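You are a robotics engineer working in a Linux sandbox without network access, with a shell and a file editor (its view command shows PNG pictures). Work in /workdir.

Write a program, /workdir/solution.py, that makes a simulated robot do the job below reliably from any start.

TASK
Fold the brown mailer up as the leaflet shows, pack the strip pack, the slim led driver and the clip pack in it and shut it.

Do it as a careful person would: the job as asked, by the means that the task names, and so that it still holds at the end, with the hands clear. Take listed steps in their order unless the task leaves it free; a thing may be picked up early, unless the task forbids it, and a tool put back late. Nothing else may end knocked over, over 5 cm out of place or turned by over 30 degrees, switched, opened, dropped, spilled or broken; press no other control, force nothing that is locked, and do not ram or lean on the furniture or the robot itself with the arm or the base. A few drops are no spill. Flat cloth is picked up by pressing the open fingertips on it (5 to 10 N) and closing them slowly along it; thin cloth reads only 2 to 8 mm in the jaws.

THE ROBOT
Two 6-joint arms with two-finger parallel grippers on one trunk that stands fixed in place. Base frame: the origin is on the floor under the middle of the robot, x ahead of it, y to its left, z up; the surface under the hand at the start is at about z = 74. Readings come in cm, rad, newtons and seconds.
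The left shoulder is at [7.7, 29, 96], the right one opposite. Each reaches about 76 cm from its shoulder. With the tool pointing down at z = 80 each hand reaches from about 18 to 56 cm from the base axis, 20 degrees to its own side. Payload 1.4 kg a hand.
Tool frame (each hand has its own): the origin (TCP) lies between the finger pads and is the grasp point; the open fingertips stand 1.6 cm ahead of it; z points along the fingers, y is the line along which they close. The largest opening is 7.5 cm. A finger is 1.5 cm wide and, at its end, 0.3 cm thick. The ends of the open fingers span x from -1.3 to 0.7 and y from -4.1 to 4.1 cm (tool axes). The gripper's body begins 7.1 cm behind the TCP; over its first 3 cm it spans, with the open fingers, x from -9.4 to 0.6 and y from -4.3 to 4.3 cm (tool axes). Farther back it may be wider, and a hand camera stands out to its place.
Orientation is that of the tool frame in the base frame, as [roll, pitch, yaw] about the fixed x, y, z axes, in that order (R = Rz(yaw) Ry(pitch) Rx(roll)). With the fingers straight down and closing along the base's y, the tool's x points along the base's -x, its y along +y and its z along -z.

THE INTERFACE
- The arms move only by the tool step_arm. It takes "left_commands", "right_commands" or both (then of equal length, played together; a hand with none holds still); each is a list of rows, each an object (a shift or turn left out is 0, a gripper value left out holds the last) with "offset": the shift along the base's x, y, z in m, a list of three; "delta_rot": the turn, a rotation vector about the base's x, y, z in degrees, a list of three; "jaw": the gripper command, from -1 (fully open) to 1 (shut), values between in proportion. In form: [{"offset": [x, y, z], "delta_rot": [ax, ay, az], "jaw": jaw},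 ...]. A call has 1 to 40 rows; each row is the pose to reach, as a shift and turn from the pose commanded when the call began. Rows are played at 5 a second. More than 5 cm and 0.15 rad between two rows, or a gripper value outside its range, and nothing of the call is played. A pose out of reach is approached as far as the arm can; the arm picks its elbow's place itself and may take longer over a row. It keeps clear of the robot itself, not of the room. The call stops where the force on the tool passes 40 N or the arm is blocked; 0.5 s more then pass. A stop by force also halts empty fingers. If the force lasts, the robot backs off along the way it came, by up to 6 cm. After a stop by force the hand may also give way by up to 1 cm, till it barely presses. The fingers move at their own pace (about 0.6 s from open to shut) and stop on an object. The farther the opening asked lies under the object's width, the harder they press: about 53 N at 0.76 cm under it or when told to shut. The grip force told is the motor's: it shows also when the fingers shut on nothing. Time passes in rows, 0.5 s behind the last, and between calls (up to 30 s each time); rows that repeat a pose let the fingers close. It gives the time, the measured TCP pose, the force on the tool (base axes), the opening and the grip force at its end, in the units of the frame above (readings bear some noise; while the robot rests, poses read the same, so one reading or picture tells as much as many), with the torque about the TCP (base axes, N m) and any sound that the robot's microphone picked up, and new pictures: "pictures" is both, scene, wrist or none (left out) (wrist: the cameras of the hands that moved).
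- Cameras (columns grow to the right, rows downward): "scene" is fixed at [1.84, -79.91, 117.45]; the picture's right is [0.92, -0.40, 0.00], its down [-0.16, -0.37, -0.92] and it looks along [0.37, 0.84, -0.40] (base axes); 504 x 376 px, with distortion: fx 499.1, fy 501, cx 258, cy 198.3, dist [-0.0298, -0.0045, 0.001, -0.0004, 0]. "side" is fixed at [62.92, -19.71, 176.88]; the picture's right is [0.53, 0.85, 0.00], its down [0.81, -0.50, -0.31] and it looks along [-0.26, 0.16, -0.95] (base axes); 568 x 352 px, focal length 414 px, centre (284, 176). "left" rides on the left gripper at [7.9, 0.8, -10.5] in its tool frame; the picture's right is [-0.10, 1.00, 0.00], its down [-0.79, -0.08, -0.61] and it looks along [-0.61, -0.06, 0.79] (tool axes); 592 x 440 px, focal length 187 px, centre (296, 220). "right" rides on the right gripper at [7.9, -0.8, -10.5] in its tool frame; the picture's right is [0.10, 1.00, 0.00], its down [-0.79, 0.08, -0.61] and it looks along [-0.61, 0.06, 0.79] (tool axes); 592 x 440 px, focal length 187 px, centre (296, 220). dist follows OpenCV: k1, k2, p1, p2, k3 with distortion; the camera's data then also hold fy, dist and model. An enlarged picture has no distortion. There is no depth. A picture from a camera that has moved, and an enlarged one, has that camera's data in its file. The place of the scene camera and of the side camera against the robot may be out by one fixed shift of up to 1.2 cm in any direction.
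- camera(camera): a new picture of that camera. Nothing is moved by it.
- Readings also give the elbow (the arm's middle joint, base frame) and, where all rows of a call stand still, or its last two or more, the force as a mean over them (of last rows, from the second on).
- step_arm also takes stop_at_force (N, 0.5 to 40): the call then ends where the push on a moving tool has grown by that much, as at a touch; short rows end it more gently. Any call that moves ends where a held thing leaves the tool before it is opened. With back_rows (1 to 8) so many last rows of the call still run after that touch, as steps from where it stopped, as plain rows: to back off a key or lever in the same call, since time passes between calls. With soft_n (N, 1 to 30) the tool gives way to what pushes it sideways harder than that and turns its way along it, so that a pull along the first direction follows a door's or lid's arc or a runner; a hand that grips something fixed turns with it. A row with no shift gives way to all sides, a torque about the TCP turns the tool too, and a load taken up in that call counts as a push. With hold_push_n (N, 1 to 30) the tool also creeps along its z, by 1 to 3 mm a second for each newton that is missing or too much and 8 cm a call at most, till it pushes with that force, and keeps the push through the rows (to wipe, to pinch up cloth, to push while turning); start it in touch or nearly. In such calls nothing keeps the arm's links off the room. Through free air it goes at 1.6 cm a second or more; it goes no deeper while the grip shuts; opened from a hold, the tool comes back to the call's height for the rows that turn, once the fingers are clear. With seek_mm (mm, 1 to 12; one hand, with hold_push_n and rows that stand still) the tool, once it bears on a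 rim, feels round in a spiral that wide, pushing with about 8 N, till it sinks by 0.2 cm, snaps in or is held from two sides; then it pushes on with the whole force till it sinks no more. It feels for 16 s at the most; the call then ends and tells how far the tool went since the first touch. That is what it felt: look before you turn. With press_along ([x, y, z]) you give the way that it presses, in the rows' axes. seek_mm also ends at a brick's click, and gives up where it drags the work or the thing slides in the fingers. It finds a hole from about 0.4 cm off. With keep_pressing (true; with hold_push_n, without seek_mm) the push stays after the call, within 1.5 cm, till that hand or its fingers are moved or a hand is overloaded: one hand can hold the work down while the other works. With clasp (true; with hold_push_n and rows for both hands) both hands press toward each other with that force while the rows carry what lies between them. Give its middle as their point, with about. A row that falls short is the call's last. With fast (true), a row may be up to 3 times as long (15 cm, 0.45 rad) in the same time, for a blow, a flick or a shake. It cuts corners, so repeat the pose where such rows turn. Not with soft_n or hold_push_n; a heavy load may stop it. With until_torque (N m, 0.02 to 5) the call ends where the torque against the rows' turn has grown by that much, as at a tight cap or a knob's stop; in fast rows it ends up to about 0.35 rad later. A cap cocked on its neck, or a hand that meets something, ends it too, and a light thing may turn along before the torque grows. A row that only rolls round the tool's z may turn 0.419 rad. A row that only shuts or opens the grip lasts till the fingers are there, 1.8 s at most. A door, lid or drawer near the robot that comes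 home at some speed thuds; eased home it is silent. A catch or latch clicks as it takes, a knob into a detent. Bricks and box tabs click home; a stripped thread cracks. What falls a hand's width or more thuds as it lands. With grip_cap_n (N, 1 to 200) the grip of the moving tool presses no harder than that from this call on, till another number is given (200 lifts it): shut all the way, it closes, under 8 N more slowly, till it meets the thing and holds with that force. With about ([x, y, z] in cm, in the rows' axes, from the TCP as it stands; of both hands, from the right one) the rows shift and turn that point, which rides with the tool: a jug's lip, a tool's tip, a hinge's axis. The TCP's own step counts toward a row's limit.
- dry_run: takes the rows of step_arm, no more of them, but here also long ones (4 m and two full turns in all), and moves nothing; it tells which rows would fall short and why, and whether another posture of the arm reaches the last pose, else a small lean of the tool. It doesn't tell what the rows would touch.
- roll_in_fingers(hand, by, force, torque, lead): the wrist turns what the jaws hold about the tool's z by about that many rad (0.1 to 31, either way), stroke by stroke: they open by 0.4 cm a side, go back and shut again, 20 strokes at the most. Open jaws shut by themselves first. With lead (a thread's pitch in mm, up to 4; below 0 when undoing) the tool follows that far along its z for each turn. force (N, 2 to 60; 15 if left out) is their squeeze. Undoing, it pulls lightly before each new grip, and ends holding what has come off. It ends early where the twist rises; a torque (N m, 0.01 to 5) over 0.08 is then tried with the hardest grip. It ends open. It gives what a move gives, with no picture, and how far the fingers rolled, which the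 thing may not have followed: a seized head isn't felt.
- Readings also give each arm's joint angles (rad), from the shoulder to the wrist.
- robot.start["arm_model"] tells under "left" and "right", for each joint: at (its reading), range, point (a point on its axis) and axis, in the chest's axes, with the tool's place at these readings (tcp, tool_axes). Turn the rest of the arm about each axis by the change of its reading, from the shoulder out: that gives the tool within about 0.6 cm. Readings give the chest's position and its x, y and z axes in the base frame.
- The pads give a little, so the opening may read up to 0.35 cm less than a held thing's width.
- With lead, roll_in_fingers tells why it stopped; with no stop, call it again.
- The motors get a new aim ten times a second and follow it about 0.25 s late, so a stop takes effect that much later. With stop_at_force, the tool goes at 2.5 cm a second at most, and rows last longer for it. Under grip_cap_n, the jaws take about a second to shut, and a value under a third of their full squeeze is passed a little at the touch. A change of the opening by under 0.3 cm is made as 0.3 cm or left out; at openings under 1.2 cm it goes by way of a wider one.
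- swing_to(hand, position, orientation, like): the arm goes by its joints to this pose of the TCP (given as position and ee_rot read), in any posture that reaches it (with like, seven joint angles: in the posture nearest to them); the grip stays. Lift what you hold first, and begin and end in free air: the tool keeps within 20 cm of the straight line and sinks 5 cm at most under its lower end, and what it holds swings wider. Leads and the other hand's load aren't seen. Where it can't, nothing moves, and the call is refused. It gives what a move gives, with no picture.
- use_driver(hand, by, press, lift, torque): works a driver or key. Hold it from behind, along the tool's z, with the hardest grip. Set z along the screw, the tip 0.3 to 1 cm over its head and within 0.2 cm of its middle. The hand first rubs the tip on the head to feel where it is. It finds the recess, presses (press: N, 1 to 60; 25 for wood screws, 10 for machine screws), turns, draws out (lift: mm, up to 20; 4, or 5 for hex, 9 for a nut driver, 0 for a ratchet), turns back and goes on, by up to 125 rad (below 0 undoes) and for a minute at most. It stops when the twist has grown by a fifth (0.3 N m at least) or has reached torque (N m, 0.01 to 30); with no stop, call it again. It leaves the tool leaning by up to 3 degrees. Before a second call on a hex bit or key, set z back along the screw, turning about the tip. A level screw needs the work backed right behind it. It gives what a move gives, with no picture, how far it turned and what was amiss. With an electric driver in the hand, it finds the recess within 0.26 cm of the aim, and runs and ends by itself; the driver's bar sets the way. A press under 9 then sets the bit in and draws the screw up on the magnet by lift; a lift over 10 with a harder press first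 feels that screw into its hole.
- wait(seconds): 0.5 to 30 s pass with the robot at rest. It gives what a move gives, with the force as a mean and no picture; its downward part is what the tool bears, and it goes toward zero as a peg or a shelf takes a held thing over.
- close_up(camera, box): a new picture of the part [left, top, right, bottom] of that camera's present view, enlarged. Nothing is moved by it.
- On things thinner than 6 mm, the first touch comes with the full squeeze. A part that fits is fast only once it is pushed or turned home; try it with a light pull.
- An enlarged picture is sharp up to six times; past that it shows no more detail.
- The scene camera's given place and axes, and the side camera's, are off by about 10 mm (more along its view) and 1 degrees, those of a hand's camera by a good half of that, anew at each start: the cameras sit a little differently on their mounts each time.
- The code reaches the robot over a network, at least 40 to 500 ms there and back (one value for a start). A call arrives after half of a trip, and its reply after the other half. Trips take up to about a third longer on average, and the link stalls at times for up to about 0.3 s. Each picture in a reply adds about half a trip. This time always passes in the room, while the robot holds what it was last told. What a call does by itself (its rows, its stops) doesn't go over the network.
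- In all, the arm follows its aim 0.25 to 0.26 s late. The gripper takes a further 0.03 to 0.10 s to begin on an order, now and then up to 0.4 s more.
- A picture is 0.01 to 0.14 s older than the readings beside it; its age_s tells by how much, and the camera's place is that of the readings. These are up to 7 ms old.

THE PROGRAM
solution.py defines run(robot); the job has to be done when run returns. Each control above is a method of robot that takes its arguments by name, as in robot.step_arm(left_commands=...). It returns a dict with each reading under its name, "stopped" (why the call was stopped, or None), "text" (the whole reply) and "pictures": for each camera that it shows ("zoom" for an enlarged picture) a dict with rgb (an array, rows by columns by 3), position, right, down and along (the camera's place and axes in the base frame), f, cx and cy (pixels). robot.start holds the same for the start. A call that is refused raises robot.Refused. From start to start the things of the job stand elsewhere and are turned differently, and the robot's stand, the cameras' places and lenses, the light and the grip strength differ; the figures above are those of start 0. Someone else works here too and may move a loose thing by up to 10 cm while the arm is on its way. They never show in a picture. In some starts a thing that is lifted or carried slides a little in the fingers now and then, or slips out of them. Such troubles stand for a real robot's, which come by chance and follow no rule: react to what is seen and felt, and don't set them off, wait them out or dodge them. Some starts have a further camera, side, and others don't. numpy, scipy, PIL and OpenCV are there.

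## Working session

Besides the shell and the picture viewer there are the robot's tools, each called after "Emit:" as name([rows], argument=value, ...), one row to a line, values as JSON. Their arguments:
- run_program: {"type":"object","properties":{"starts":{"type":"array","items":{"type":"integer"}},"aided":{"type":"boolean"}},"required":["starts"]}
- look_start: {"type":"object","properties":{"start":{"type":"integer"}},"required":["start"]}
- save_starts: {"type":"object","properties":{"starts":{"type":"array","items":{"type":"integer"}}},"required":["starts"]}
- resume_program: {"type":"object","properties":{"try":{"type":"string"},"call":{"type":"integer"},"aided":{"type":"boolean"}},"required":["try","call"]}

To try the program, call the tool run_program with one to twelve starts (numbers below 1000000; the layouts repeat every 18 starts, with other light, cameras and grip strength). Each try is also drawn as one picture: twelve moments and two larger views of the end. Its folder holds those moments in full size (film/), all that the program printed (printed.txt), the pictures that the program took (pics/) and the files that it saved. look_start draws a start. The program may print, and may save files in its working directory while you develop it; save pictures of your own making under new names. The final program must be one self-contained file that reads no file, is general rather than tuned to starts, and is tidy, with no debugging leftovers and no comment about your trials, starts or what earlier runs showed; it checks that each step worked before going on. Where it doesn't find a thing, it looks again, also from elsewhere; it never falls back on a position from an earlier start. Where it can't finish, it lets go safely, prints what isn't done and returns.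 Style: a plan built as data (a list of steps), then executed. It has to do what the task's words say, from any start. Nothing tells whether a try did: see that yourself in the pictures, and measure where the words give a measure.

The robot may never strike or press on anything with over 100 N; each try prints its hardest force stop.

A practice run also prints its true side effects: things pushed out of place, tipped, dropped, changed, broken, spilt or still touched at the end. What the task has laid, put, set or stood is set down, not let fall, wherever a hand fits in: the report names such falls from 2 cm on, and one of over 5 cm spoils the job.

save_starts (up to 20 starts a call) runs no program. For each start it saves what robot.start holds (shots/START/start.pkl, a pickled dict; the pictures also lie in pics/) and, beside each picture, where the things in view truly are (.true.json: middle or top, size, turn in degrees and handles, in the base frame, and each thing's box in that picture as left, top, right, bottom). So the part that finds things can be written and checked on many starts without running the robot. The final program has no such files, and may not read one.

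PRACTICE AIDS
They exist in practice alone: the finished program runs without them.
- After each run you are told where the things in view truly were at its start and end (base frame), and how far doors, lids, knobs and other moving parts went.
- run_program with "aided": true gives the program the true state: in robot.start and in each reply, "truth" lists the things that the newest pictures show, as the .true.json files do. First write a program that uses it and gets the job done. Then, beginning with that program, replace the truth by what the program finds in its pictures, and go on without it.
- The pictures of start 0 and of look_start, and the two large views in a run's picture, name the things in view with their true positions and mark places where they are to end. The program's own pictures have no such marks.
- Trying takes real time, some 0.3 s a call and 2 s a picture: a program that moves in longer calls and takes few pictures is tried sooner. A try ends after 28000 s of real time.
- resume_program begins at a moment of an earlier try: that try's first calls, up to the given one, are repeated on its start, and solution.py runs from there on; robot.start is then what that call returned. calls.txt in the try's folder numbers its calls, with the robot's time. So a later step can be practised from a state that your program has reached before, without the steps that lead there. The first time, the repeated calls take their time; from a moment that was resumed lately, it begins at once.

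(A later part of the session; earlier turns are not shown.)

```bash
cd /workdir && ls && wc -l dev/*.py && cat solution.py
```

```text
L
P
dev
pics
runs
shots
solution.py
start0
states
tmp
   52 dev/calib.py
  111 dev/card.py
   75 dev/clear.py
   64 dev/kin.py
   88 dev/mot.py
   95 dev/paths.py
  127 dev/rig.py
  612 total
import sys;sys.path.insert(0,'/workdir/dev')
from paths import *
@guarded
def run(b):
    h='left';o=other(h);s=SIDE[h];locate(b)
    H=lambda z:holder(3.5,1.5,z,az=-76,tilt=22,x=100)
    rise(b,o,1.5);G(b,o,H(1));G(b,o,[H(-.8),shifted(H(-2),[-1.5,0,0])],step=1,hold=1,tag='hold')
    Q=(-5.9,4)
    T=lambda th,r,az,tilt,off=.3:tool(arc(Q,180,th,r,off),lean(az,tilt),hz(90+az))
    def L(th,*a):
        t=np.radians(th);return load(b,h,T(th,*a),(3+.025*th)*np.array([np.sin(t),0,np.cos(t)]))
    G(b,h,[shifted(T(40,9.5,-20,46),[0,10,2]),T(35,8.5,-10,46)],0,step=3)
    G(b,h,[T(30,5.5,-10,46)],0,'under',step=1)
    for way in([(60,5.2,-10,48),(80,5.3,-15,50),(100,5.4,-20,50)],[(115,5.5,-24,49),(130,5.5,-28,48)],[(145,5.5,-38,43),(155,5.5,-45,40)],[(165,5.5,-50,38)],[(175,5.5,-55,36)],[(183,5.5,-55,36)]):
        G(b,h,[L(*a) for a in way],0,'push %d'%way[-1][0],step=1,hold=1)
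    snap(b,(-3,0,4))
    b.call('wait',seconds=3);b.tell('waited',h,o)
    G(b,h,[T(*a) for a in [(165,5.5,-50,38),(145,5.5,-35,45),(120,5.5,-25,46),(100,5.5,-20,48),(80,5.5,-10,48),(60,6,-10,48)]],0,'back',step=1.5)
    b.cam('scene');b.tell('');b.call('wait',seconds=10);b.tell('waited')
    b.save('front done')
```

```bash
cd /workdir && cat dev/paths.py dev/rig.py
```

```text
from rig import *
from card import frames
FL=pose([0,0,TH/2])
def panel(name,**ang): return frames(FL,{k.replace('_',' '):v for k,v in ang.items()})[name]
MIR=np.diag([1.,-1,1,1])
def side(h,T): return T if h=='left' else MIR@T@MIR
def ear(th,ep): return frames(FL,{'back':th,'left back ear':ep})['left back ear']
def thin(th,ep,d=2.6,u=9.3,g=0,back=0):
    g=np.radians(g);return ear(th,ep)@tool([u,9.49+d,0],[-np.sin(g),-np.cos(g),0],[-np.cos(g),np.sin(g),0])@pose([0,0,-back])
def wedge(p,tilt,w,yaw=0):
    """camera-up tool; p is the upper corner of the rear finger's end"""
    return tool(p,lean(-90+yaw,tilt),UP,at=[.6,w/2*np.sign(frame(lean(-90+yaw,tilt),UP)[0,1]),1.6])
def on_ear(th,ep,r,d,off): return apply(ear(th,ep),[5.9+r,9.49+d,-off])
def pinch(th,ep,g=40,r=4.8,d=1.8,back=0):
    g=np.radians(g);return ear(th,ep)@tool([5.9+r,9.49+d,0],[-np.sin(g),-np.cos(g),0],[np.cos(g),-np.sin(g),0])@pose([0,0,-back])
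def holder(u,v,z,az=-50,tilt=18,x=90): return tool([u,v,z],lean(az,tilt),hz(x))
def other(h): return 'right' if h=='left' else 'left'
def press(b,h,u,v,depth=.8,**k):
    H=lambda z:side(h,holder(u,v,z,**k))
    b.go(**{h:[H(9),H(1)]},jaw={h:1},step=3);b.go(**{h:H(-depth)},step=1);b.tell('hold',h)
def G(b,h,poses,w=None,tag=None,**k):
    if np.ndim(poses)==2: poses=[poses]
    if w is not None: k['jaw']={h:jawof(w)}
    r=b.go(**{h:[side(h,T) for T in poses]},**k)
    if tag: b.tell(tag,h)
    return r
def rel(b,x,y,az): return inv(b.W())@pose([x,y,74],rot([0,0,np.radians(az)]))
def snap(b,P=(3,0,6),size=45,cam='scene'): zoom_on(b,cam,apply(b.W(),P),size)
def guarded(f):
    def run(robot):
        b=Rig(robot)
        try: f(b)
        except Short: log('ABORT');b.tell('at','left','right');snap(b)
    return run
def bear(b,h,H,N=26):
    """H(z): holder pose with its tip at height z"""
    G(b,h,H(-.6),step=1,hold=1);z=-.6
    for i in range(2):
        F=b.r.get(h+'_mean force',b.r[h+'_force'])[2];lag=apply(b.now(h),END)[2]-z
        if abs(F-N)<3: break
        z-=np.clip((N-F)*lag/max(F,5),-.5,.8);G(b,h,H(z),step=1,hold=1)
    b.tell('bear',h)
KQ=np.array([330,340,320,15,14,10.5])*100
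def load(b,h,T,F,at=END):
    """the aim that makes the tool, lying at T, exert the force F at its point at (left-hand terms)"""
    W=b.W();A=W@side(h,T);F=W[:3,:3]@(np.array(F,float)*[1,SIDE[h],1]);q=ik(h,A);_,ps,ax=fk(h,q,True)
    p=apply(A,np.array(at)*[1,SIDE[h],1])
    return side(h,inv(W)@fk(h,q+np.cross(ax,p-ps)@F/KQ))
def bear(b,h,H,F=(0,0,-27)):
    """H(z): holder pose with its tip at height z"""
    G(b,h,[H(.3),load(b,h,H(.15),[0,0,-8]),load(b,h,H(.15),F)],step=1,hold=1);b.tell('bear',h)
def pry(b,h,P,az,R,top,x=180,N=9,w=2.,tilt=50,k=.07):
    """friction lift (left-hand terms); P: point of the hinge, az: outward direction, R: reach of the panel; k: N per degree"""
    e=hz(az);P=np.array([*P,.135]);s=-np.sign(frame(lean(az+180,tilt),hz(x))[2,1]);edge=[.08,s*w/2,1.6]
    def at(th,N,r=R,lift=1):
        z=lean(az+180,tilt-max(0,th-20));a=np.radians(th)
        d=e*np.cos(a)+UP*np.sin(a);n=UP*np.cos(a)-e*np.sin(a)
        return load(b,h,tool(P+r*d,z,hz(x),edge),-N*d+lift*k*max(th,0)*n,edge)
    F=lambda p:lower(p,lean(az+180,tilt),hz(x),w)
    G(b,h,[F(P+(R+1.5)*e+5*UP)],w,step=4)
    G(b,h,[F(P+(R+.8)*e+.7*UP),F(P+(R+.8)*e-.2*UP)],step=1.5)
    G(b,h,[F(P+(R-.3)*e-.15*UP),at(-6,N)],step=.3,tag='push')
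    G(b,h,[at(th,N) for th in range(0,top+1,5)],step=.4,tag='top')
    G(b,h,[at(top-15,0,R,0),at(top-20,0,R+1.5,0)],step=.5,tag='off')
def pad(az,tilt,lat=0,flip=1):
    """tool axes for a finger pad that faces azimuth az, tilted up by tilt; lat: lean along the pad, toward tool x"""
    t,l=np.radians([tilt,lat]);e=hz(az);n=e*np.cos(t)+UP*np.sin(t);z=e*np.sin(t)-UP*np.cos(t);x=flip*np.cross(UP,e)
    return frame(z*np.cos(l)-x*np.sin(l),x),n
def at_pad(p,az,tilt,w,lat=0,flip=1):
    R,n=pad(az,tilt,lat,flip);edge=np.array([.08+.4*np.sign(lat),-np.sign(R[:,1]@n)*w/2,1.6])
    return pose(np.asarray(p,float)-R@edge,R),edge
def catch(b,h,P,az,R,lat=0,flip=1,w=2.,N=6,tilt=10):
    """puts the pad against the cut edge of a flat panel; returns the table's height as the hand finds it"""
    e=hz(az);P=np.array([*P,0.]);T=lambda r,z:at_pad(P+r*e+z*UP,az+180,tilt,w,lat,flip)[0];edge=at_pad(P,az+180,tilt,w,lat,flip)[1]
    G(b,h,[T(R+1,4)],w,step=4);G(b,h,[T(R+.7,.8),T(R+.7,-.3)],step=1,hold=1)
    z=apply(side(h,b.now(h)),edge)[2];Fz=b.r.get(h+'_mean force',b.r[h+'_force'])[2];log('table',round(z,2),Fz)
    G(b,h,[T(R+.7,z-.05),T(R-.5,z-.05),load(b,h,T(R-.3,z-.05),-N*e,edge)],step=.4,hold=1,tag='caught')
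    return z
def fear(th,ep): return frames(FL,{'front':th,'left front ear':ep})['left front ear']
def pinchF(th,ep,g=42,r=4.2,d=2.2,back=0,off=0):
    g=np.radians(g);return fear(th,ep)@tool([-5.9-r,9.49+d,off],[np.sin(g),-np.cos(g),0],[-np.cos(g),-np.sin(g),0],[0,0,0])@pose([0,0,-back])
def lift_ear(b,h,u,top,g,w=4.,N=6):
    """pries the ear at u up to top degrees and ends with the lower pad flat under it, leaning by g"""
    P=(u,9.49);z=catch(b,h,P,90,5.56,0,-1,w,N,14)
    def L(th,r=5.3,N=N):
        a=np.radians(th);d=np.array([0,np.cos(a),np.sin(a)]);n=np.array([0,-np.sin(a),np.cos(a)]);t=th/top
        T,edge=at_pad(np.array([*P,z])+r*d,-90,14+(90-top-14)*t,w,g*t*t,-1)
        return load(b,h,T,-N*(1-.6*t)*d+min(.3*th,1.5)*n,edge)
    G(b,h,[L(th) for th in (3,7,12)],step=.3,tag='lifted')
    G(b,h,[L(th) for th in np.linspace(18,top,6)],step=.5,tag='top')
def grip(wall,th,ep,g,r,d,cam,back=0,off=0):
    """pose on the left ear of a wall; cam=1: camera toward the wall's top"""
    s=1 if wall=='back' else -1;up=np.array([s,0,0.]);out=np.array([0,1.,0]);g=np.radians(g)
    F=frames(FL,{wall:th,'left %s ear'%wall:ep})['left %s ear'%wall]
    return F@tool([s*(5.9+r),9.49+d,off],-np.sin(g)*up-np.cos(g)*out,cam*(np.cos(g)*up-np.sin(g)*out),[0,0,0])@pose([0,0,-back])
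"""development rig: calibrated motion in the true frame, logging to a file, saved states"""
import os,pickle,numpy as np
from mot import *
from calib import *
import builtins
def log(*a):
    with open('log.txt','a') as f: builtins.print(*a,file=f)
import mot; mot.print=log
END=np.array([0.08,0,1.6])   # middle of the shut fingers' end
def tool(p,z,x,at=END):
    R=frame(z,x);return pose(np.asarray(p,float)-R@np.asarray(at,float),R)
def lean(az,tilt):
    """pointing direction: tilt degrees from straight down, toward azimuth az"""
    a,t=np.radians([az,tilt]);return np.array([np.sin(t)*np.cos(a),np.sin(t)*np.sin(a),-np.cos(t)])
def hz(az): return np.array([np.cos(np.radians(az)),np.sin(np.radians(az)),0])
class Rig(Bot):
    def __init__(s,robot):
        super().__init__(robot)
        s.resumed=s.r['clock']>0
        num=lambda k:np.array([float(a) for a in k.split('_')])
        if s.resumed:
            key='/workdir/states/'+min(os.listdir('/workdir/states'),key=lambda f:np.abs(num(f[:-4])-num(s.key())).sum())
            log('state off by',fmt(num(os.path.basename(key)[:-4])-num(s.key())))
            s.__dict__.update(pickle.load(open(key,'rb')));log('resumed',key)
    def key(s): return '_'.join(str(v) for v in [s.r['clock'],*s.r['left_position'],*s.r['right_position']])
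    def save(s,tag):
        s.call('wait',seconds=.5)
        os.makedirs('/workdir/states',exist_ok=True)
        pickle.dump({k:v for k,v in s.__dict__.items() if k not in('robot','r','resumed')},open('/workdir/states/%s.pkl'%s.key(),'wb'))
        log('SAVED',tag,'call',s.n,'t',s.r['clock'])
    def calibrate(s):
        s.B=base_from(s.truth);c=s.B[:3,3];s.start=None
        s.cal={h:ArmCal(h,inv(s.at(h))@View(s.r['pictures'][h]).T) for h in SIDE};views=[];tips=[]
        poses=[(0,14,14,0,10,0),(6,12,7,-50,35,60),(-2,17,5,-80,40,-50),(8,10,12,-20,25,-60),(2,13,6,-10,5,60),(10,17,9,-60,45,10),(0,10,4,-40,20,-10)]
        s.move(**{h:pose([c[0],SIDE[h]*16,92],DOWN) for h in SIDE})
        for k,(u,v,z,az,tilt,roll) in enumerate(poses):
            way={h:pose([c[0]+u,c[1]*.5+g*v,74+z+2],rot(np.cross([0,0,-1],hz(g*az))*np.radians(tilt))@rot([0,0,g*np.radians(roll)])@DOWN) for h,g in SIDE.items()}
            r=s.move(**way,hold=2,step=4,turn=.145,opts={'pictures':'wrist'})
            for h in SIDE:
                v=View(r['pictures'][h]);cal=s.cal[h];q=ik(h,v.T@inv(cal.X0))
                C,n,med,H,_=fit_flat(v,s.B,cal.true_q(q)@cal.X,reach=(40,30,20,12,8,6,4,3,3))
                if n>120 and med<.35: views.append((h,q,inv(s.B)@C,weight(H)))
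                t=find_tips(v,v.T@inv(cal.X),r[h+'_width']) if k>2 else None
                if t is not None: tips.append((h,r[h+'_width'],(t-v.c)/v.f))
                log('cal',h,n,round(med,2),None if t is None else fmt(t,1))
            res,_=solve(s.cal,views,tips,s.B,True)
        log('residuals',fmt(np.linalg.norm(res,axis=1),1))
        for h in SIDE: log(h,fmt(s.cal[h].x[:3]),fmt(np.degrees(s.cal[h].x[3:12])),fmt(s.cal[h].x[12:15]))
    def go(s,step=2.5,turn=.12,jaw=None,hold=0,opts={},**way):
        """like move, but the poses are true ones in the frame of the mailer's base (z from the table)"""
        W=s.W();way={h:([w] if np.ndim(w)==2 else list(w)) for h,w in way.items()}
        return s.move(step,turn,jaw,hold,opts,**{h:[s.cal[h].told(W@T) for T in w] for h,w in way.items()})
    def W(s): return s.B@pose([0,0,-TH/2])
    def now(s,h): return inv(s.W())@s.cal[h].true(s.at(h))
    def aim(s,h): return inv(s.W())@s.cal[h].true(s.cmd[h])
    def tell(s,tag,*hands):
        out=[tag,f"#{s.n} t={s.r['clock']}"]
        for h in hands:
            p=apply(s.now(h),END);out+=[h,fmt(p),'lag',fmt(p-apply(s.aim(h),END)),'F',fmt(s.W()[:3,:3].T@s.r.get(h+'_mean force',s.r[h+'_force']),1)]
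        m=s.last.get('brown mailer')
        if m: out+=['box',fmt(apply(inv(s.W()),m['centre']),1),round(m['yaw']+90-np.degrees(np.arctan2(s.B[1,0],s.B[0,0])),0),m['tilt']]
        log(*out,{short(k):round(v) for k,v in s.angles().items() if abs(v)>=1.5})
def short(n): return n.replace('left ','L').replace('right ','R').replace(' wall','').replace('front ear','fe').replace('back ear','be').replace('wall top','top').replace('lid wing','wing').replace(' flap','')
def shifted(T,d): return pose(T[:3,3]+d,T[:3,:3])
def jawof(w): return 1-2*w/7.5
def lower(p,z,x,w):
    """pose that puts the leading edge of the lower finger at p"""
    s=-np.sign(frame(z,x)[2,1]);return tool(p,z,x,at=[.08,s*w/2,1.6])
def turned(T,p,axis,deg): return hinge(p,np.array(axis,float)*np.radians(deg))@T
UP=np.array([0,0,1.])
def pry(b,h,P,az,R,tilt,N,top,x=180,w=2.,name=None,verbose=False):
    """friction lift; P: point of the hinge, az: outward direction, R: reach of the panel"""
    e=hz(az);z=lean(az+180,tilt);t=np.cross(np.cross(z,UP),z);t=unit(t)
    F=lambda p:lower(p,z,hz(x),w);P=np.array([*P,.135])
    def at(th,N):
        d=e*np.cos(np.radians(th))+UP*np.sin(np.radians(th));f=-N*d
        return P+R*d+z*(f@z)/18+t*(f@t)/3.5
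    b.go(**{h:[F(P+(R+2)*e+5*UP)]},jaw={h:jawof(w)},step=4)
    b.go(**{h:[F(P+(R+.8)*e+.7*UP),F(P+(R+.8)*e-.2*UP)]},step=1.5)
    b.go(**{h:[F(P+(R-.3)*e-.15*UP),F(at(-6,N))]},step=.3);b.tell('push',h)
    if verbose:
        for th in range(0,top+1,5): b.go(**{h:F(at(th,N))},step=.3);b.tell('  %d'%th,h)
    else: b.go(**{h:[F(at(th,N)) for th in range(0,top+1,5)]},step=.3);b.tell('top',h)
    b.go(**{h:[F(at(top,0)),F(at(top-8,0)+1.5*e)]},step=.5);b.tell('off')
def locate(b):
    """base pose from the truth"""
    T=b.last;ref={'front wall':(-5.9,0),'back wall':(5.9,0),'left outer wall':(0,9.84),'right outer wall':(0,-9.84)}
    m=T.get('brown mailer')
    if m is None: log('no truth');return
    A=[(0,0)];Q=[m['centre'][:2]]
    for k,p in ref.items():
        if 'brown mailer '+k in T: A.append(p);Q.append(T['brown mailer '+k]['pivot'][:2])
    A=np.array(A)@[1,1j];Q=np.array(Q)@[1,1j];z=np.sum((Q-Q.mean())*np.conj(A-A.mean()))+20*np.exp(1j*np.radians(m['yaw']+90))
    a=np.angle(z);c=Q.mean()-A.mean()*np.exp(1j*a);b.B=pose([c.real,c.imag,74+TH/2],rot([0,0,a]));log('box at',fmt(b.B[:2,3]),round(np.degrees(a),1))
def drag(b,x,y,az,pts,depth=.35):
    goal=inv(b.W())@pose([x,y,74],rot([0,0,np.radians(az)]));Wi=inv(b.W())[:3,:3]
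    R=lambda h,p:tool(p,Wi@lean(90*-SIDE[h],5),Wi@hz(180))
    b.go(**{h:R(h,[*p,4]) for h,p in pts.items()},jaw={'left':1,'right':1},step=4)
    b.go(**{h:R(h,[*p,TH-depth]) for h,p in pts.items()},step=1,hold=1);b.tell('press','left','right')
    way={h:[apply(blend(np.eye(4),goal,t),[*p,TH-depth]) for t in (.25,.5,.75,1)] for h,p in pts.items()}
    b.go(**{h:[R(h,p) for p in w] for h,w in way.items()},step=1,hold=1);b.tell('dragged','left','right')
    lag={h:(way[h][-1]-apply(b.now(h),END))*[1,1,0] for h in pts}
    b.go(**{h:R(h,w[-1]+lag[h]) for h,w in way.items()},step=.5,hold=1);b.tell('made up','left','right')
    at={h:apply(b.now(h),END) for h in pts}
    b.go(**{h:[R(h,[*p[:2],TH-depth]),R(h,[*p[:2],1]),R(h,[*p[:2],6])] for h,p in at.items()},step=1.5);locate(b)
def hold(b,h,u,v,az=None,tilt=8,depth=1.4,x=180):
    az=-80*SIDE[h] if az is None else az
    H=lambda z:tool([u,v,z],lean(az,tilt),hz(x))
    b.go(**{h:[H(8),H(1)]},jaw={h:1},step=3);b.go(**{h:H(-depth)},step=1);b.tell('hold',h)
def rise(b,h,d=8):
    T=b.now(h);b.go(**{h:[shifted(T,[0,0,.5]),shifted(T,[0,0,d])]},step=3)
def pry(b,h,P,az,R,top,x=180,N=9,w=2.,tilt=50):
    """friction lift; P: point of the hinge, az: outward direction, R: reach of the panel"""
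    e=hz(az);P=np.array([*P,.135])
    def at(th,N,r=R):
        z=lean(az+180,tilt-max(0,th-20));t=unit(np.cross(np.cross(z,UP),z))
        d=e*np.cos(np.radians(th))+UP*np.sin(np.radians(th));f=-N*d
        return lower(P+r*d+z*(f@z)/15+t*(f@t)/3.5,z,hz(x),w)
    F=lambda p:lower(p,lean(az+180,tilt),hz(x),w)
    b.go(**{h:[F(P+(R+2)*e+5*UP)]},jaw={h:jawof(w)},step=4)
    b.go(**{h:[F(P+(R+.8)*e+.7*UP),F(P+(R+.8)*e-.2*UP)]},step=1.5)
    b.go(**{h:[F(P+(R-.3)*e-.15*UP),at(-6,N)]},step=.3);b.tell('push',h)
    b.go(**{h:[at(th,N) for th in range(0,top+1,5)]},step=.4);b.tell('top',h)
    b.go(**{h:[at(top-15,0),at(top-20,0,R+1.5)]},step=.5);b.tell('off')
def arc(P,az,th,r,off=0):
    """point on a panel hinged at P that lay toward az; off is toward its outer face"""
    e=hz(az);a=np.radians(th);return np.array([*P,.135])+r*(e*np.cos(a)+UP*np.sin(a))+off*(e*np.sin(a)-UP*np.cos(a))
```

```bash
cd /workdir && cat dev/mot.py dev/kin.py dev/card.py
```

```text
import numpy as np, pickle
from kin import *
def read_pose(r,h): return pose(r[h+'_position'],Ro.from_euler('xyz',r[h+'_ee_rot']).as_matrix())
def read_q(r,h): return np.array(r[h+'_joint angles'])[[0,1,3,4,5,6]]
def blend(A,B,t): return pose(A[:3,3]+t*(B[:3,3]-A[:3,3]),rot(t*rotvec(B[:3,:3]@A[:3,:3].T))@A[:3,:3])
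def glide(h,A,B):
    qa,qb=ik(h,A),ik(h,B)
    if qa is None or qb is None or np.linalg.norm(rotvec(B[:3,:3]@A[:3,:3].T))<1: return lambda t:blend(A,B,t)
    return lambda t:pose(A[:3,3]+t*(B[:3,3]-A[:3,3]),fk(h,qa+t*(qb-qa))[:3,:3])
class Short(Exception): pass
def fmt(a,n=2): return np.round(np.asarray(a,float),n).tolist()
class Bot:
    def __init__(s,robot):
        s.robot=robot;s.r=robot.start;s.n=0
        s.cmd={h:read_pose(s.r,h) for h in SIDE};s.truth={};s.note(s.r);s.log=[]
    def note(s,r):
        for t in r.get('truth',[]): s.truth[t['name']]=t
        s.last={t['name']:t for t in r.get('truth',[])}
    def at(s,h): return read_pose(s.r,h)
    def call(s,name,**k):
        r=getattr(s.robot,name)(**k);s.n+=name!='dry_run' or 1;s.note(r)
        if 'left_position' in r:
            s.r=r
            odd=[l for l in r['text'].split('\n') if not l.startswith(('clock','left_','right_','chest','left joints','right joints','stops so far'))]
            if odd: print('  note #%d:'%s.n,odd)
        return r
    def rows(s,paths,jaw=None,**k):
        """paths: hand -> list of poses, one per row"""
        n=len(next(iter(paths.values())));i=0;s.short=False
        while i<n:
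            a={}
            for h,P in paths.items():
                C=s.cmd[h];rows=[]
                for T in P[i:i+40]:
                    d={'offset':((T[:3,3]-C[:3,3])/100).tolist(),'delta_rot':np.degrees(rotvec(T[:3,:3]@C[:3,:3].T)).tolist()}
                    if jaw and h in jaw: d['jaw']=jaw[h]
                    rows.append(d)
                a[h+'_commands']=rows
            r=s.call('step_arm',**a,**k)
            if r['stopped'] or 'out of reach' in r['text']:
                print('  stopped:',r['stopped']);s.short=True
                for h in paths: s.cmd[h]=s.at(h)
                if 'stop_at_force' not in k: raise Short()
                return r
            for h,P in paths.items(): s.cmd[h]=P[min(i+40,n)-1]
            with open('trace.pkl','ab') as f: pickle.dump((s.n,dict(s.cmd),{k:v for k,v in r.items() if k not in('pictures','text')}),f)
            i+=40
        return r
    def move(s,step=2.5,turn=0.12,jaw=None,hold=0,opts={},**way):
        """way: hand -> pose or list of poses (same count for both hands)"""
        way={h:([w] if np.ndim(w)==2 else list(w)) for h,w in way.items()}
        paths={h:[] for h in way};cur={h:s.cmd[h] for h in way}
        for i in range(len(next(iter(way.values())))):
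            n=1
            seg={h:glide(h,cur[h],way[h][i]) for h in way}
            for h in way:
                A,B=cur[h],way[h][i];R=[seg[h](t)[:3,:3] for t in np.linspace(0,1,7)]
                n=max(n,int(np.ceil(np.linalg.norm(B[:3,3]-A[:3,3])/step-1e-6)),int(np.ceil(6*max(np.linalg.norm(rotvec(b@a.T)) for a,b in zip(R,R[1:]))/turn-1e-6)))
            for h in way:
                paths[h]+=[seg[h]((k+1)/n) for k in range(n)];cur[h]=way[h][i]
        for h in way:
            paths[h]+=[paths[h][-1]]*hold
            m=min(margin(h,T) for T in paths[h])
            if m<-.02: print('  !! out of range',h,round(m,2),fmt(paths[h][-1][:3,3]));raise Short()
        return s.rows(paths,jaw,**opts)
    def dry(s,h,T):
        C=s.cmd[h]
        t=s.robot.dry_run(**{h+'_commands':[{'offset':((T[:3,3]-C[:3,3])/100).tolist(),'delta_rot':np.degrees(rotvec(T[:3,:3]@C[:3,:3].T)).tolist()}]})['text'];s.n+=1
        return t
    def cam(s,c):
        return s.call('camera',camera=c)['pictures'][c]
    def zoom(s,c,box):
        return s.call('close_up',camera=c,box=[int(b) for b in box])['pictures']['zoom']
    def show(s,tag,h):
        T=s.at(h);C=s.cmd[h]
        print(tag,f"#{s.n} t={s.r['clock']}",h,'p',fmt(T[:3,3]),'err',fmt(T[:3,3]-C[:3,3]),fmt(np.degrees(rotvec(T[:3,:3]@C[:3,:3].T)),1),'F',s.r.get(h+'_mean force',s.r[h+'_force']),'w',s.r[h+'_width'],s.r.get('sound',''))
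    def angles(s):
        return {n.replace('brown mailer ',''):t['now'] for n,t in s.last.items() if 'now' in t}
def project(c,P):
    d=np.asarray(P,float)-c['position'];z=d@c['along']
    return np.stack([c['cx']+c['f']*(d@c['right'])/z,c['cy']+c.get('fy',c['f'])*(d@c['down'])/z],-1)
def zoom_on(b,cam,P,size):
    c=b.robot.start["pictures"][cam] if cam in b.robot.start["pictures"] and cam not in SIDE else b.cam(cam)
    H,W=c['rgb'].shape[:2];x,y=project(c,P);w=max(c['f']*size/np.linalg.norm(np.asarray(P)-c['position']),W/6.);h=w*H/W
    w=min(w,W);h=min(h,H)
    x=np.clip(x,w/2,W-w/2);y=np.clip(y,h/2,H-h/2)
    return b.zoom(cam,[x-w/2,y-h/2,x+w/2,y+h/2])
DOWN=frame([0,0,-1],[-1,0,0])
import numpy as np
from scipy.spatial.transform import Rotation as Ro
SIDE={'left':1,'right':-1}
LO=np.array([-2.583,-1.535,0.035,-1.535,0.035,-2.059]);HI=np.array([3.019,2.059,3.054,1.535,3.106,2.059])
def rot(v):
    v=np.asarray(v,float);a=np.sqrt(v@v)
    if a<1e-12: return np.eye(3)
    x,y,z=v/a;K=np.array([[0,-z,y],[z,0,-x],[-y,x,0]])
    return np.eye(3)+np.sin(a)*K+(1-np.cos(a))*K@K
def rotvec(R): return Ro.from_matrix(R).as_rotvec()
def pose(p=(0,0,0),R=None):
    T=np.eye(4);T[:3,3]=p
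    if R is not None:T[:3,:3]=R
    return T
def inv(T):
    R=T[:3,:3].T;return pose(-R@T[:3,3],R)
def hinge(p,v):
    R=rot(v);p=np.asarray(p,float);return pose(p-R@p,R)
def apply(T,P): return np.asarray(P,float)@T[:3,:3].T+T[:3,3]
def unit(v): v=np.asarray(v,float);return v/np.linalg.norm(v)
def chain(hand):
    s=SIDE[hand];y=30.*s
    P=np.array([[6,y,92],[8,y,96],[8,y,122.4],[32.5,y,128.4],[39.9,y,128.4],[43.43,y,128.4]])
    A=np.array([[0,0,-s],[0,1,0],[0,1,0],[0,1,0],[0,0,s],[-s,0,0]],float)
    return P,A,pose([56.53,y,124.0],np.array([[0,0,1],[0,1,0],[-1,0,0.]]))
Q0=np.array([0,0,np.pi/2,0,np.pi/2,0])
def fk(hand,q,full=False):
    P,A,E=chain(hand);T=np.eye(4);ps=[];ax=[]
    for j in range(6):
        ps.append(apply(T,P[j]));ax.append(T[:3,:3]@A[j])
        T=T@hinge(P[j],A[j]*(q[j]-Q0[j]))
    return (T@E,np.array(ps),np.array(ax)) if full else T@E
def ik(hand,T):
    """joint angles (may lie outside the ranges), or None when too far"""
    s=SIDE[hand];x,z=T[:3,0],T[:3,2]
    W=T[:3,3]-16.63*z-4.4*x-[6,30*s,96]
    az=np.arctan2(W[1],W[0]);e=np.array([np.cos(az),np.sin(az),0]);n=np.array([-e[1],e[0],0])
    yaw=np.arcsin(np.clip(z@n,-1,1));pitch=np.arctan2(-z[2],z@e)
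    if pitch<-1.5: pitch+=2*np.pi
    r=W@e-2-7.4*np.cos(pitch);h=W[2]+7.4*np.sin(pitch)
    L1,L2=26.4,np.hypot(24.5,6);d=np.hypot(r,h)
    if d>=L1+L2-1e-6 or d<3: return None
    q2=np.arctan2(r,h)-np.arccos((L1**2+d*d-L2**2)/(2*L1*d))
    bend=np.pi-np.arccos((L1**2+L2**2-d*d)/(2*L1*L2))
    q3=bend+np.arctan2(6,24.5)
    q4=pitch-q2-(q3-np.pi/2)
    x0=-np.sin(pitch)*e-np.cos(pitch)*np.array([0,0,1.])
    roll=np.arctan2(np.cross(x0,x)@z,x0@x)
    return np.array([-s*az,q2,q3,q4,np.pi/2+s*yaw,-s*roll])
def margin(hand,T):
    q=ik(hand,T)
    return -9 if q is None else float(np.min(np.minimum(q-LO,HI-q)))
def frame(z,x):
    z=unit(z);x=np.asarray(x,float);x=unit(x-(x@z)*z)
    return np.stack([x,np.cross(z,x),z],1)
if __name__=='__main__':
    rng=np.random.default_rng(0)
    for h in SIDE:
        e=0
        for i in range(300):
            q=rng.uniform([-1,-.5,.6,-1.4,.3,-2],[1,1.2,2.2,1.4,2.8,2]);T=fk(h,q);q2=ik(h,T)
            if np.abs(q2-q).max()>1e-6: e+=1
        print(e)
    print(fk('left',[0.54227, 0.27786, 1.61879, 1.24058, 1.56591, 0.53809]))
import numpy as np, cv2
from kin import *
TH=0.27
def _mirror(poly,su,sv): return [(su*u,sv*v) for u,v in poly]
def _both(half): return half+[(u,-v) for u,v in half[::-1]]
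def build():
    """name -> (parent, hinge point, hinge axis, outline) in the flat blank's frame"""
    P={'base':(None,None,None,[(5.9,9.84),(-5.9,9.84),(-5.9,-9.84),(5.9,-9.84)])}
    P['front']=('base',(-5.9,0),(0,1),_both([(-11.6,0.01),(-11.73,.5),(-12.1,.9),(-12.65,1.05),(-12.65,9.6),(-5.9,9.6)]))
    P['back']=('base',(5.9,0),(0,-1),_both([(12.7,9.6),(5.9,9.6)]))
    P['lid']=('back',(12.66,0),(0,-1),_both([(24.2,8.8),(12.66,8.8)]))
    P['tuck']=('lid',(24.15,0),(0,-1),_both([(30.3,6.1),(30.13,6.95),(29.65,7.65),(28.95,8.13),(28.1,8.3),(24.15,8.3)]))
    ear=[(6.3,9.49),(6.3,14.7),(6.65,15.05),(10.9,15.05),(12.25,12.6),(12.45,9.49)]
    wing=[(13.05,8.7),(13.15,9.7),(13.55,10.7),(14.2,11.65),(15.15,12.65),(16.4,13.6),(17.9,14.55),(21.55,14.55),(23.55,8.7)]
    for h,s in SIDE.items():
        P[h+' front ear']=('front',(0,s*9.49),(s,0),_mirror(ear,-1,s))
        P[h+' back ear']=('back',(0,s*9.49),(s,0),_mirror(ear,1,s))
        P[h+' wing']=('lid',(0,s*8.7),(s,0),_mirror(wing,1,s))
        P[h+' outer']=('base',(0,s*9.84),(s,0),_mirror([(6.08,9.84),(6.08,16.62),(-6.08,16.62),(-6.08,9.84)],1,s))
        P[h+' top']=(h+' outer',(0,s*16.53),(s,0),_mirror([(5.68,16.53),(5.66,17.21),(-5.66,17.21),(-5.68,16.53)],1,s))
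        P[h+' inner']=(h+' top',(0,s*17.21),(s,0),_mirror([(5.66,17.21),(5.33,23.83),(-5.33,23.83),(-5.66,17.21)],1,s))
    return P
PANELS=build();NAMES=list(PANELS);IDX={n:i for i,n in enumerate(NAMES)}
SLOTS=[[(a*1.92,s*9.02),(a*4.36,s*9.02),(a*4.36,s*9.46),(a*1.92,s*9.46)] for a in(1,-1) for s in(1,-1)]
def frames(B,ang):
    """pose of every panel; B is the base's (mid-plane), ang in degrees by name"""
    F={}
    for n,(par,p,a,_) in PANELS.items():
        F[n]=B if par is None else F[par]@hinge([*p,0],np.array([*a,0.])*np.radians(ang.get(n,0)))
    return F
def inside(poly,uv):
    poly=np.asarray(poly);a=poly[:,None];b=np.roll(poly,-1,0)[:,None];x,y=uv[None,:,0],uv[None,:,1]
    cross=(a[...,1]>y)!=(b[...,1]>y)
    with np.errstate(all='ignore'): xs=a[...,0]+(y-a[...,1])*(b[...,0]-a[...,0])/(b[...,1]-a[...,1])
    return (cross&(x<xs)).sum(0)%2==1
def samples(gap=0.5):
    """points on the outlines: panel, place, outward normal, and whether the edge is a cut (1) or a crease (0)"""
    out=[]
    def walk(i,poly,sign):
        poly=np.array(poly,float);area=np.sum(poly[:,0]*np.roll(poly[:,1],-1)-poly[:,1]*np.roll(poly[:,0],-1))
        for a,b in zip(poly,np.roll(poly,-1,0)):
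            L=np.linalg.norm(b-a);t=(b-a)/L;nrm=sign*np.sign(area)*np.array([t[1],-t[0]]);k=int(round(L/gap))
            for j in range(k): out.append([i,*(a+(b-a)*(j+.5)/k),*nrm,1 if sign>0 else 2])
    for n in NAMES: walk(IDX[n],PANELS[n][3],1)
    for s in SLOTS: walk(0,s,-1)
    S=np.array(out);probe=S[:,1:3]+0.06*S[:,3:5]
    for n in NAMES:
        S[inside(PANELS[n][3],probe)&(S[:,0]!=IDX[n])&(S[:,5]==1),5]=0
    return S
S=samples()
class View:
    def __init__(s,pic):
        s.rgb=pic['rgb'];s.T=pose(pic['position'],np.stack([pic['right'],pic['down'],pic['along']],1))
        u,_,v=np.linalg.svd(s.T[:3,:3]);s.T[:3,:3]=u@v
        s.f=np.array([pic['f'],pic.get('fy',pic['f'])]);s.c=np.array([pic['cx'],pic['cy']])-.5;s.dist=np.array(pic.get('dist',np.zeros(5)),float)
        im=s.rgb.astype(np.float32);s.lum=im.mean(2)
        s.warm=im[...,0]-im[...,2];s.hue=s.warm/(s.lum+8)
    def pix(s,P,T=None):
        d=apply(inv(s.T if T is None else T),P);z=np.maximum(d[...,2:],.5);x=d[...,:2]/z
        if s.dist.any():
            k1,k2,p1,p2,_=s.dist;r=np.minimum((x*x).sum(-1,keepdims=True),2);a,b=x[...,:1],x[...,1:]
            x=x*(1+k1*r+k2*r*r)+np.concatenate([2*p1*a*b+p2*(r+2*a*a),p1*(r+2*b*b)+2*p2*a*b],-1)
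        return x*s.f+s.c
    def get(s,im,px):
        px=px.astype(np.float32);sh=px.shape[:-1];px=px.reshape(-1,sh[-1],2) if len(sh)>1 else px[None]
        return cv2.remap(im,px[...,0],px[...,1],cv2.INTER_LINEAR,borderValue=np.nan).reshape(sh)
def twist(x): return pose(x[:3],rot(x[3:6]))
def fit_flat(v,B,T,reach=(25,16,10,6,4,3,3),dbg=False):
    """true camera pose from the flat blank's outline"""
    E=S[S[:,5]>0];gapedge=(np.abs(np.abs(E[:,1])-6.2)<.25)&(np.abs(E[:,2])<15.1)&(np.abs(E[:,2])>9.4)&(E[:,5]==1)
    E=E[~gapedge]
    P=apply(B,np.c_[E[:,1:3],np.full(len(E),TH/2)]);Tn=np.c_[-E[:,4],E[:,3],0*E[:,0]]@B[:3,:3].T;Nn=np.c_[E[:,3:5],0*E[:,0]]@B[:3,:3].T
    x=np.zeros(6);prior=1/np.array([2,2,2,.1,.1,.1])
    for R in reach:
        C=T@twist(x);p=v.pix(P,C);t=v.pix(P+.05*Tn,C)-p;t/=np.linalg.norm(t,axis=1,keepdims=True)+1e-9
        n=np.c_[t[:,1],-t[:,0]];o=((v.pix(P+.05*Nn,C)-p)*n).sum(1);n*=np.sign(o)[:,None]
        k=np.arange(-R-3,R+3.01,.5);q=p[:,None]+k[None,:,None]*n[:,None]
        w=v.get(v.warm,q);l=v.get(v.lum,q);h=v.get(v.hue,q)
        g=w[:,4:-8]-w[:,8:-4];kk=k[6:-6]
        ok=(h[:,:-12]>.33)&(h[:,12:]<h[:,:-12]-.17)&(l[:,12:]>.33*l[:,:-12])
        slot=E[:,5]==2;ok[slot]=(h[slot,:-12]>.33)&(R<=4)&(np.abs(o[slot,None])*20*.44>3)
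        g=np.where(ok&np.isfinite(g),g,0);sc=g*np.exp(-.5*(kk/R)**2);j=np.clip(sc.argmax(1),1,len(kk)-2);i=np.arange(len(j))
        a,b,c=g[i,j-1],g[i,j],g[i,j+1];d=kk[j]+.5*np.clip(.5*(a-c)/np.minimum(a-2*b+c,-1e-6),-.5,.5)
        use=(b>12)&(apply(inv(C),P)[:,2]>2)
        tgt=(p*n).sum(1)+d;Pu,nu,tu=P[use],n[use],tgt[use]
        f=lambda y:(v.pix(Pu,T@twist(y))*nu).sum(1)-tu
        for it in range(3):
            r=f(x);J=np.stack([(f(x+1e-5*e)-r)/1e-5 for e in np.eye(6)],1);W=1/(1+(r/(R/5))**2)/(R/3)**2
            H=J.T@(J*W[:,None])+np.diag(prior**2);x=x-np.linalg.solve(H,J.T@(W*r)+prior**2*x)
    r=f(x);return T@twist(x),int((np.abs(r)<1).sum()),float(np.median(np.abs(r))),H,(np.nonzero(use)[0],r,E)
def draw(v,F,T=None,scale=1):
    im=cv2.resize(v.rgb[...,::-1],None,fx=scale,fy=scale,interpolation=cv2.INTER_CUBIC).copy()
    for n in NAMES:
        E=S[S[:,0]==IDX[n]];P=apply(F[n],np.c_[E[:,1:3],np.full(len(E),TH/2)])
        for (x,y),z in zip((v.pix(P,T)+.5)*scale-.5,apply(inv(v.T if T is None else T),P)[:,2]):
            if z>1 and abs(x)<5000 and abs(y)<5000: cv2.circle(im,(int(round(x)),int(round(y))),1,(255,0,0),-1)
    return im
def true_base(s):
    import json,glob
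    T={}
    for f in glob.glob(f'/workdir/shots/{s%18}/pics/*.true.json'):
        for t in json.load(open(f))['things']: T[t['name']]=t
    return base_from(T)
def base_from(T):
    ref={'front wall':(-5.9,0),'back wall':(5.9,0),'lid':(12.66,0)}
    for h,s in SIDE.items(): ref.update({h+' outer wall':(0,s*9.84),h+' wall top':(0,s*16.53),h+' inner wall':(0,s*17.21),h+' front ear':(-9.32,s*9.49),h+' back ear':(9.32,s*9.49)})
    A=[(0,0)];Q=[T['brown mailer']['centre'][:2]]
    for k,p in ref.items():
        if 'brown mailer '+k in T: A.append(p);Q.append(T['brown mailer '+k]['pivot'][:2])
    A=np.array(A)@[1,1j];Q=np.array(Q)@[1,1j];a=np.angle(np.sum((Q-Q.mean())*np.conj(A-A.mean())));c=Q.mean()-A.mean()*np.exp(1j*a)
    return pose([c.real,c.imag,74+TH/2],rot([0,0,a]))
```

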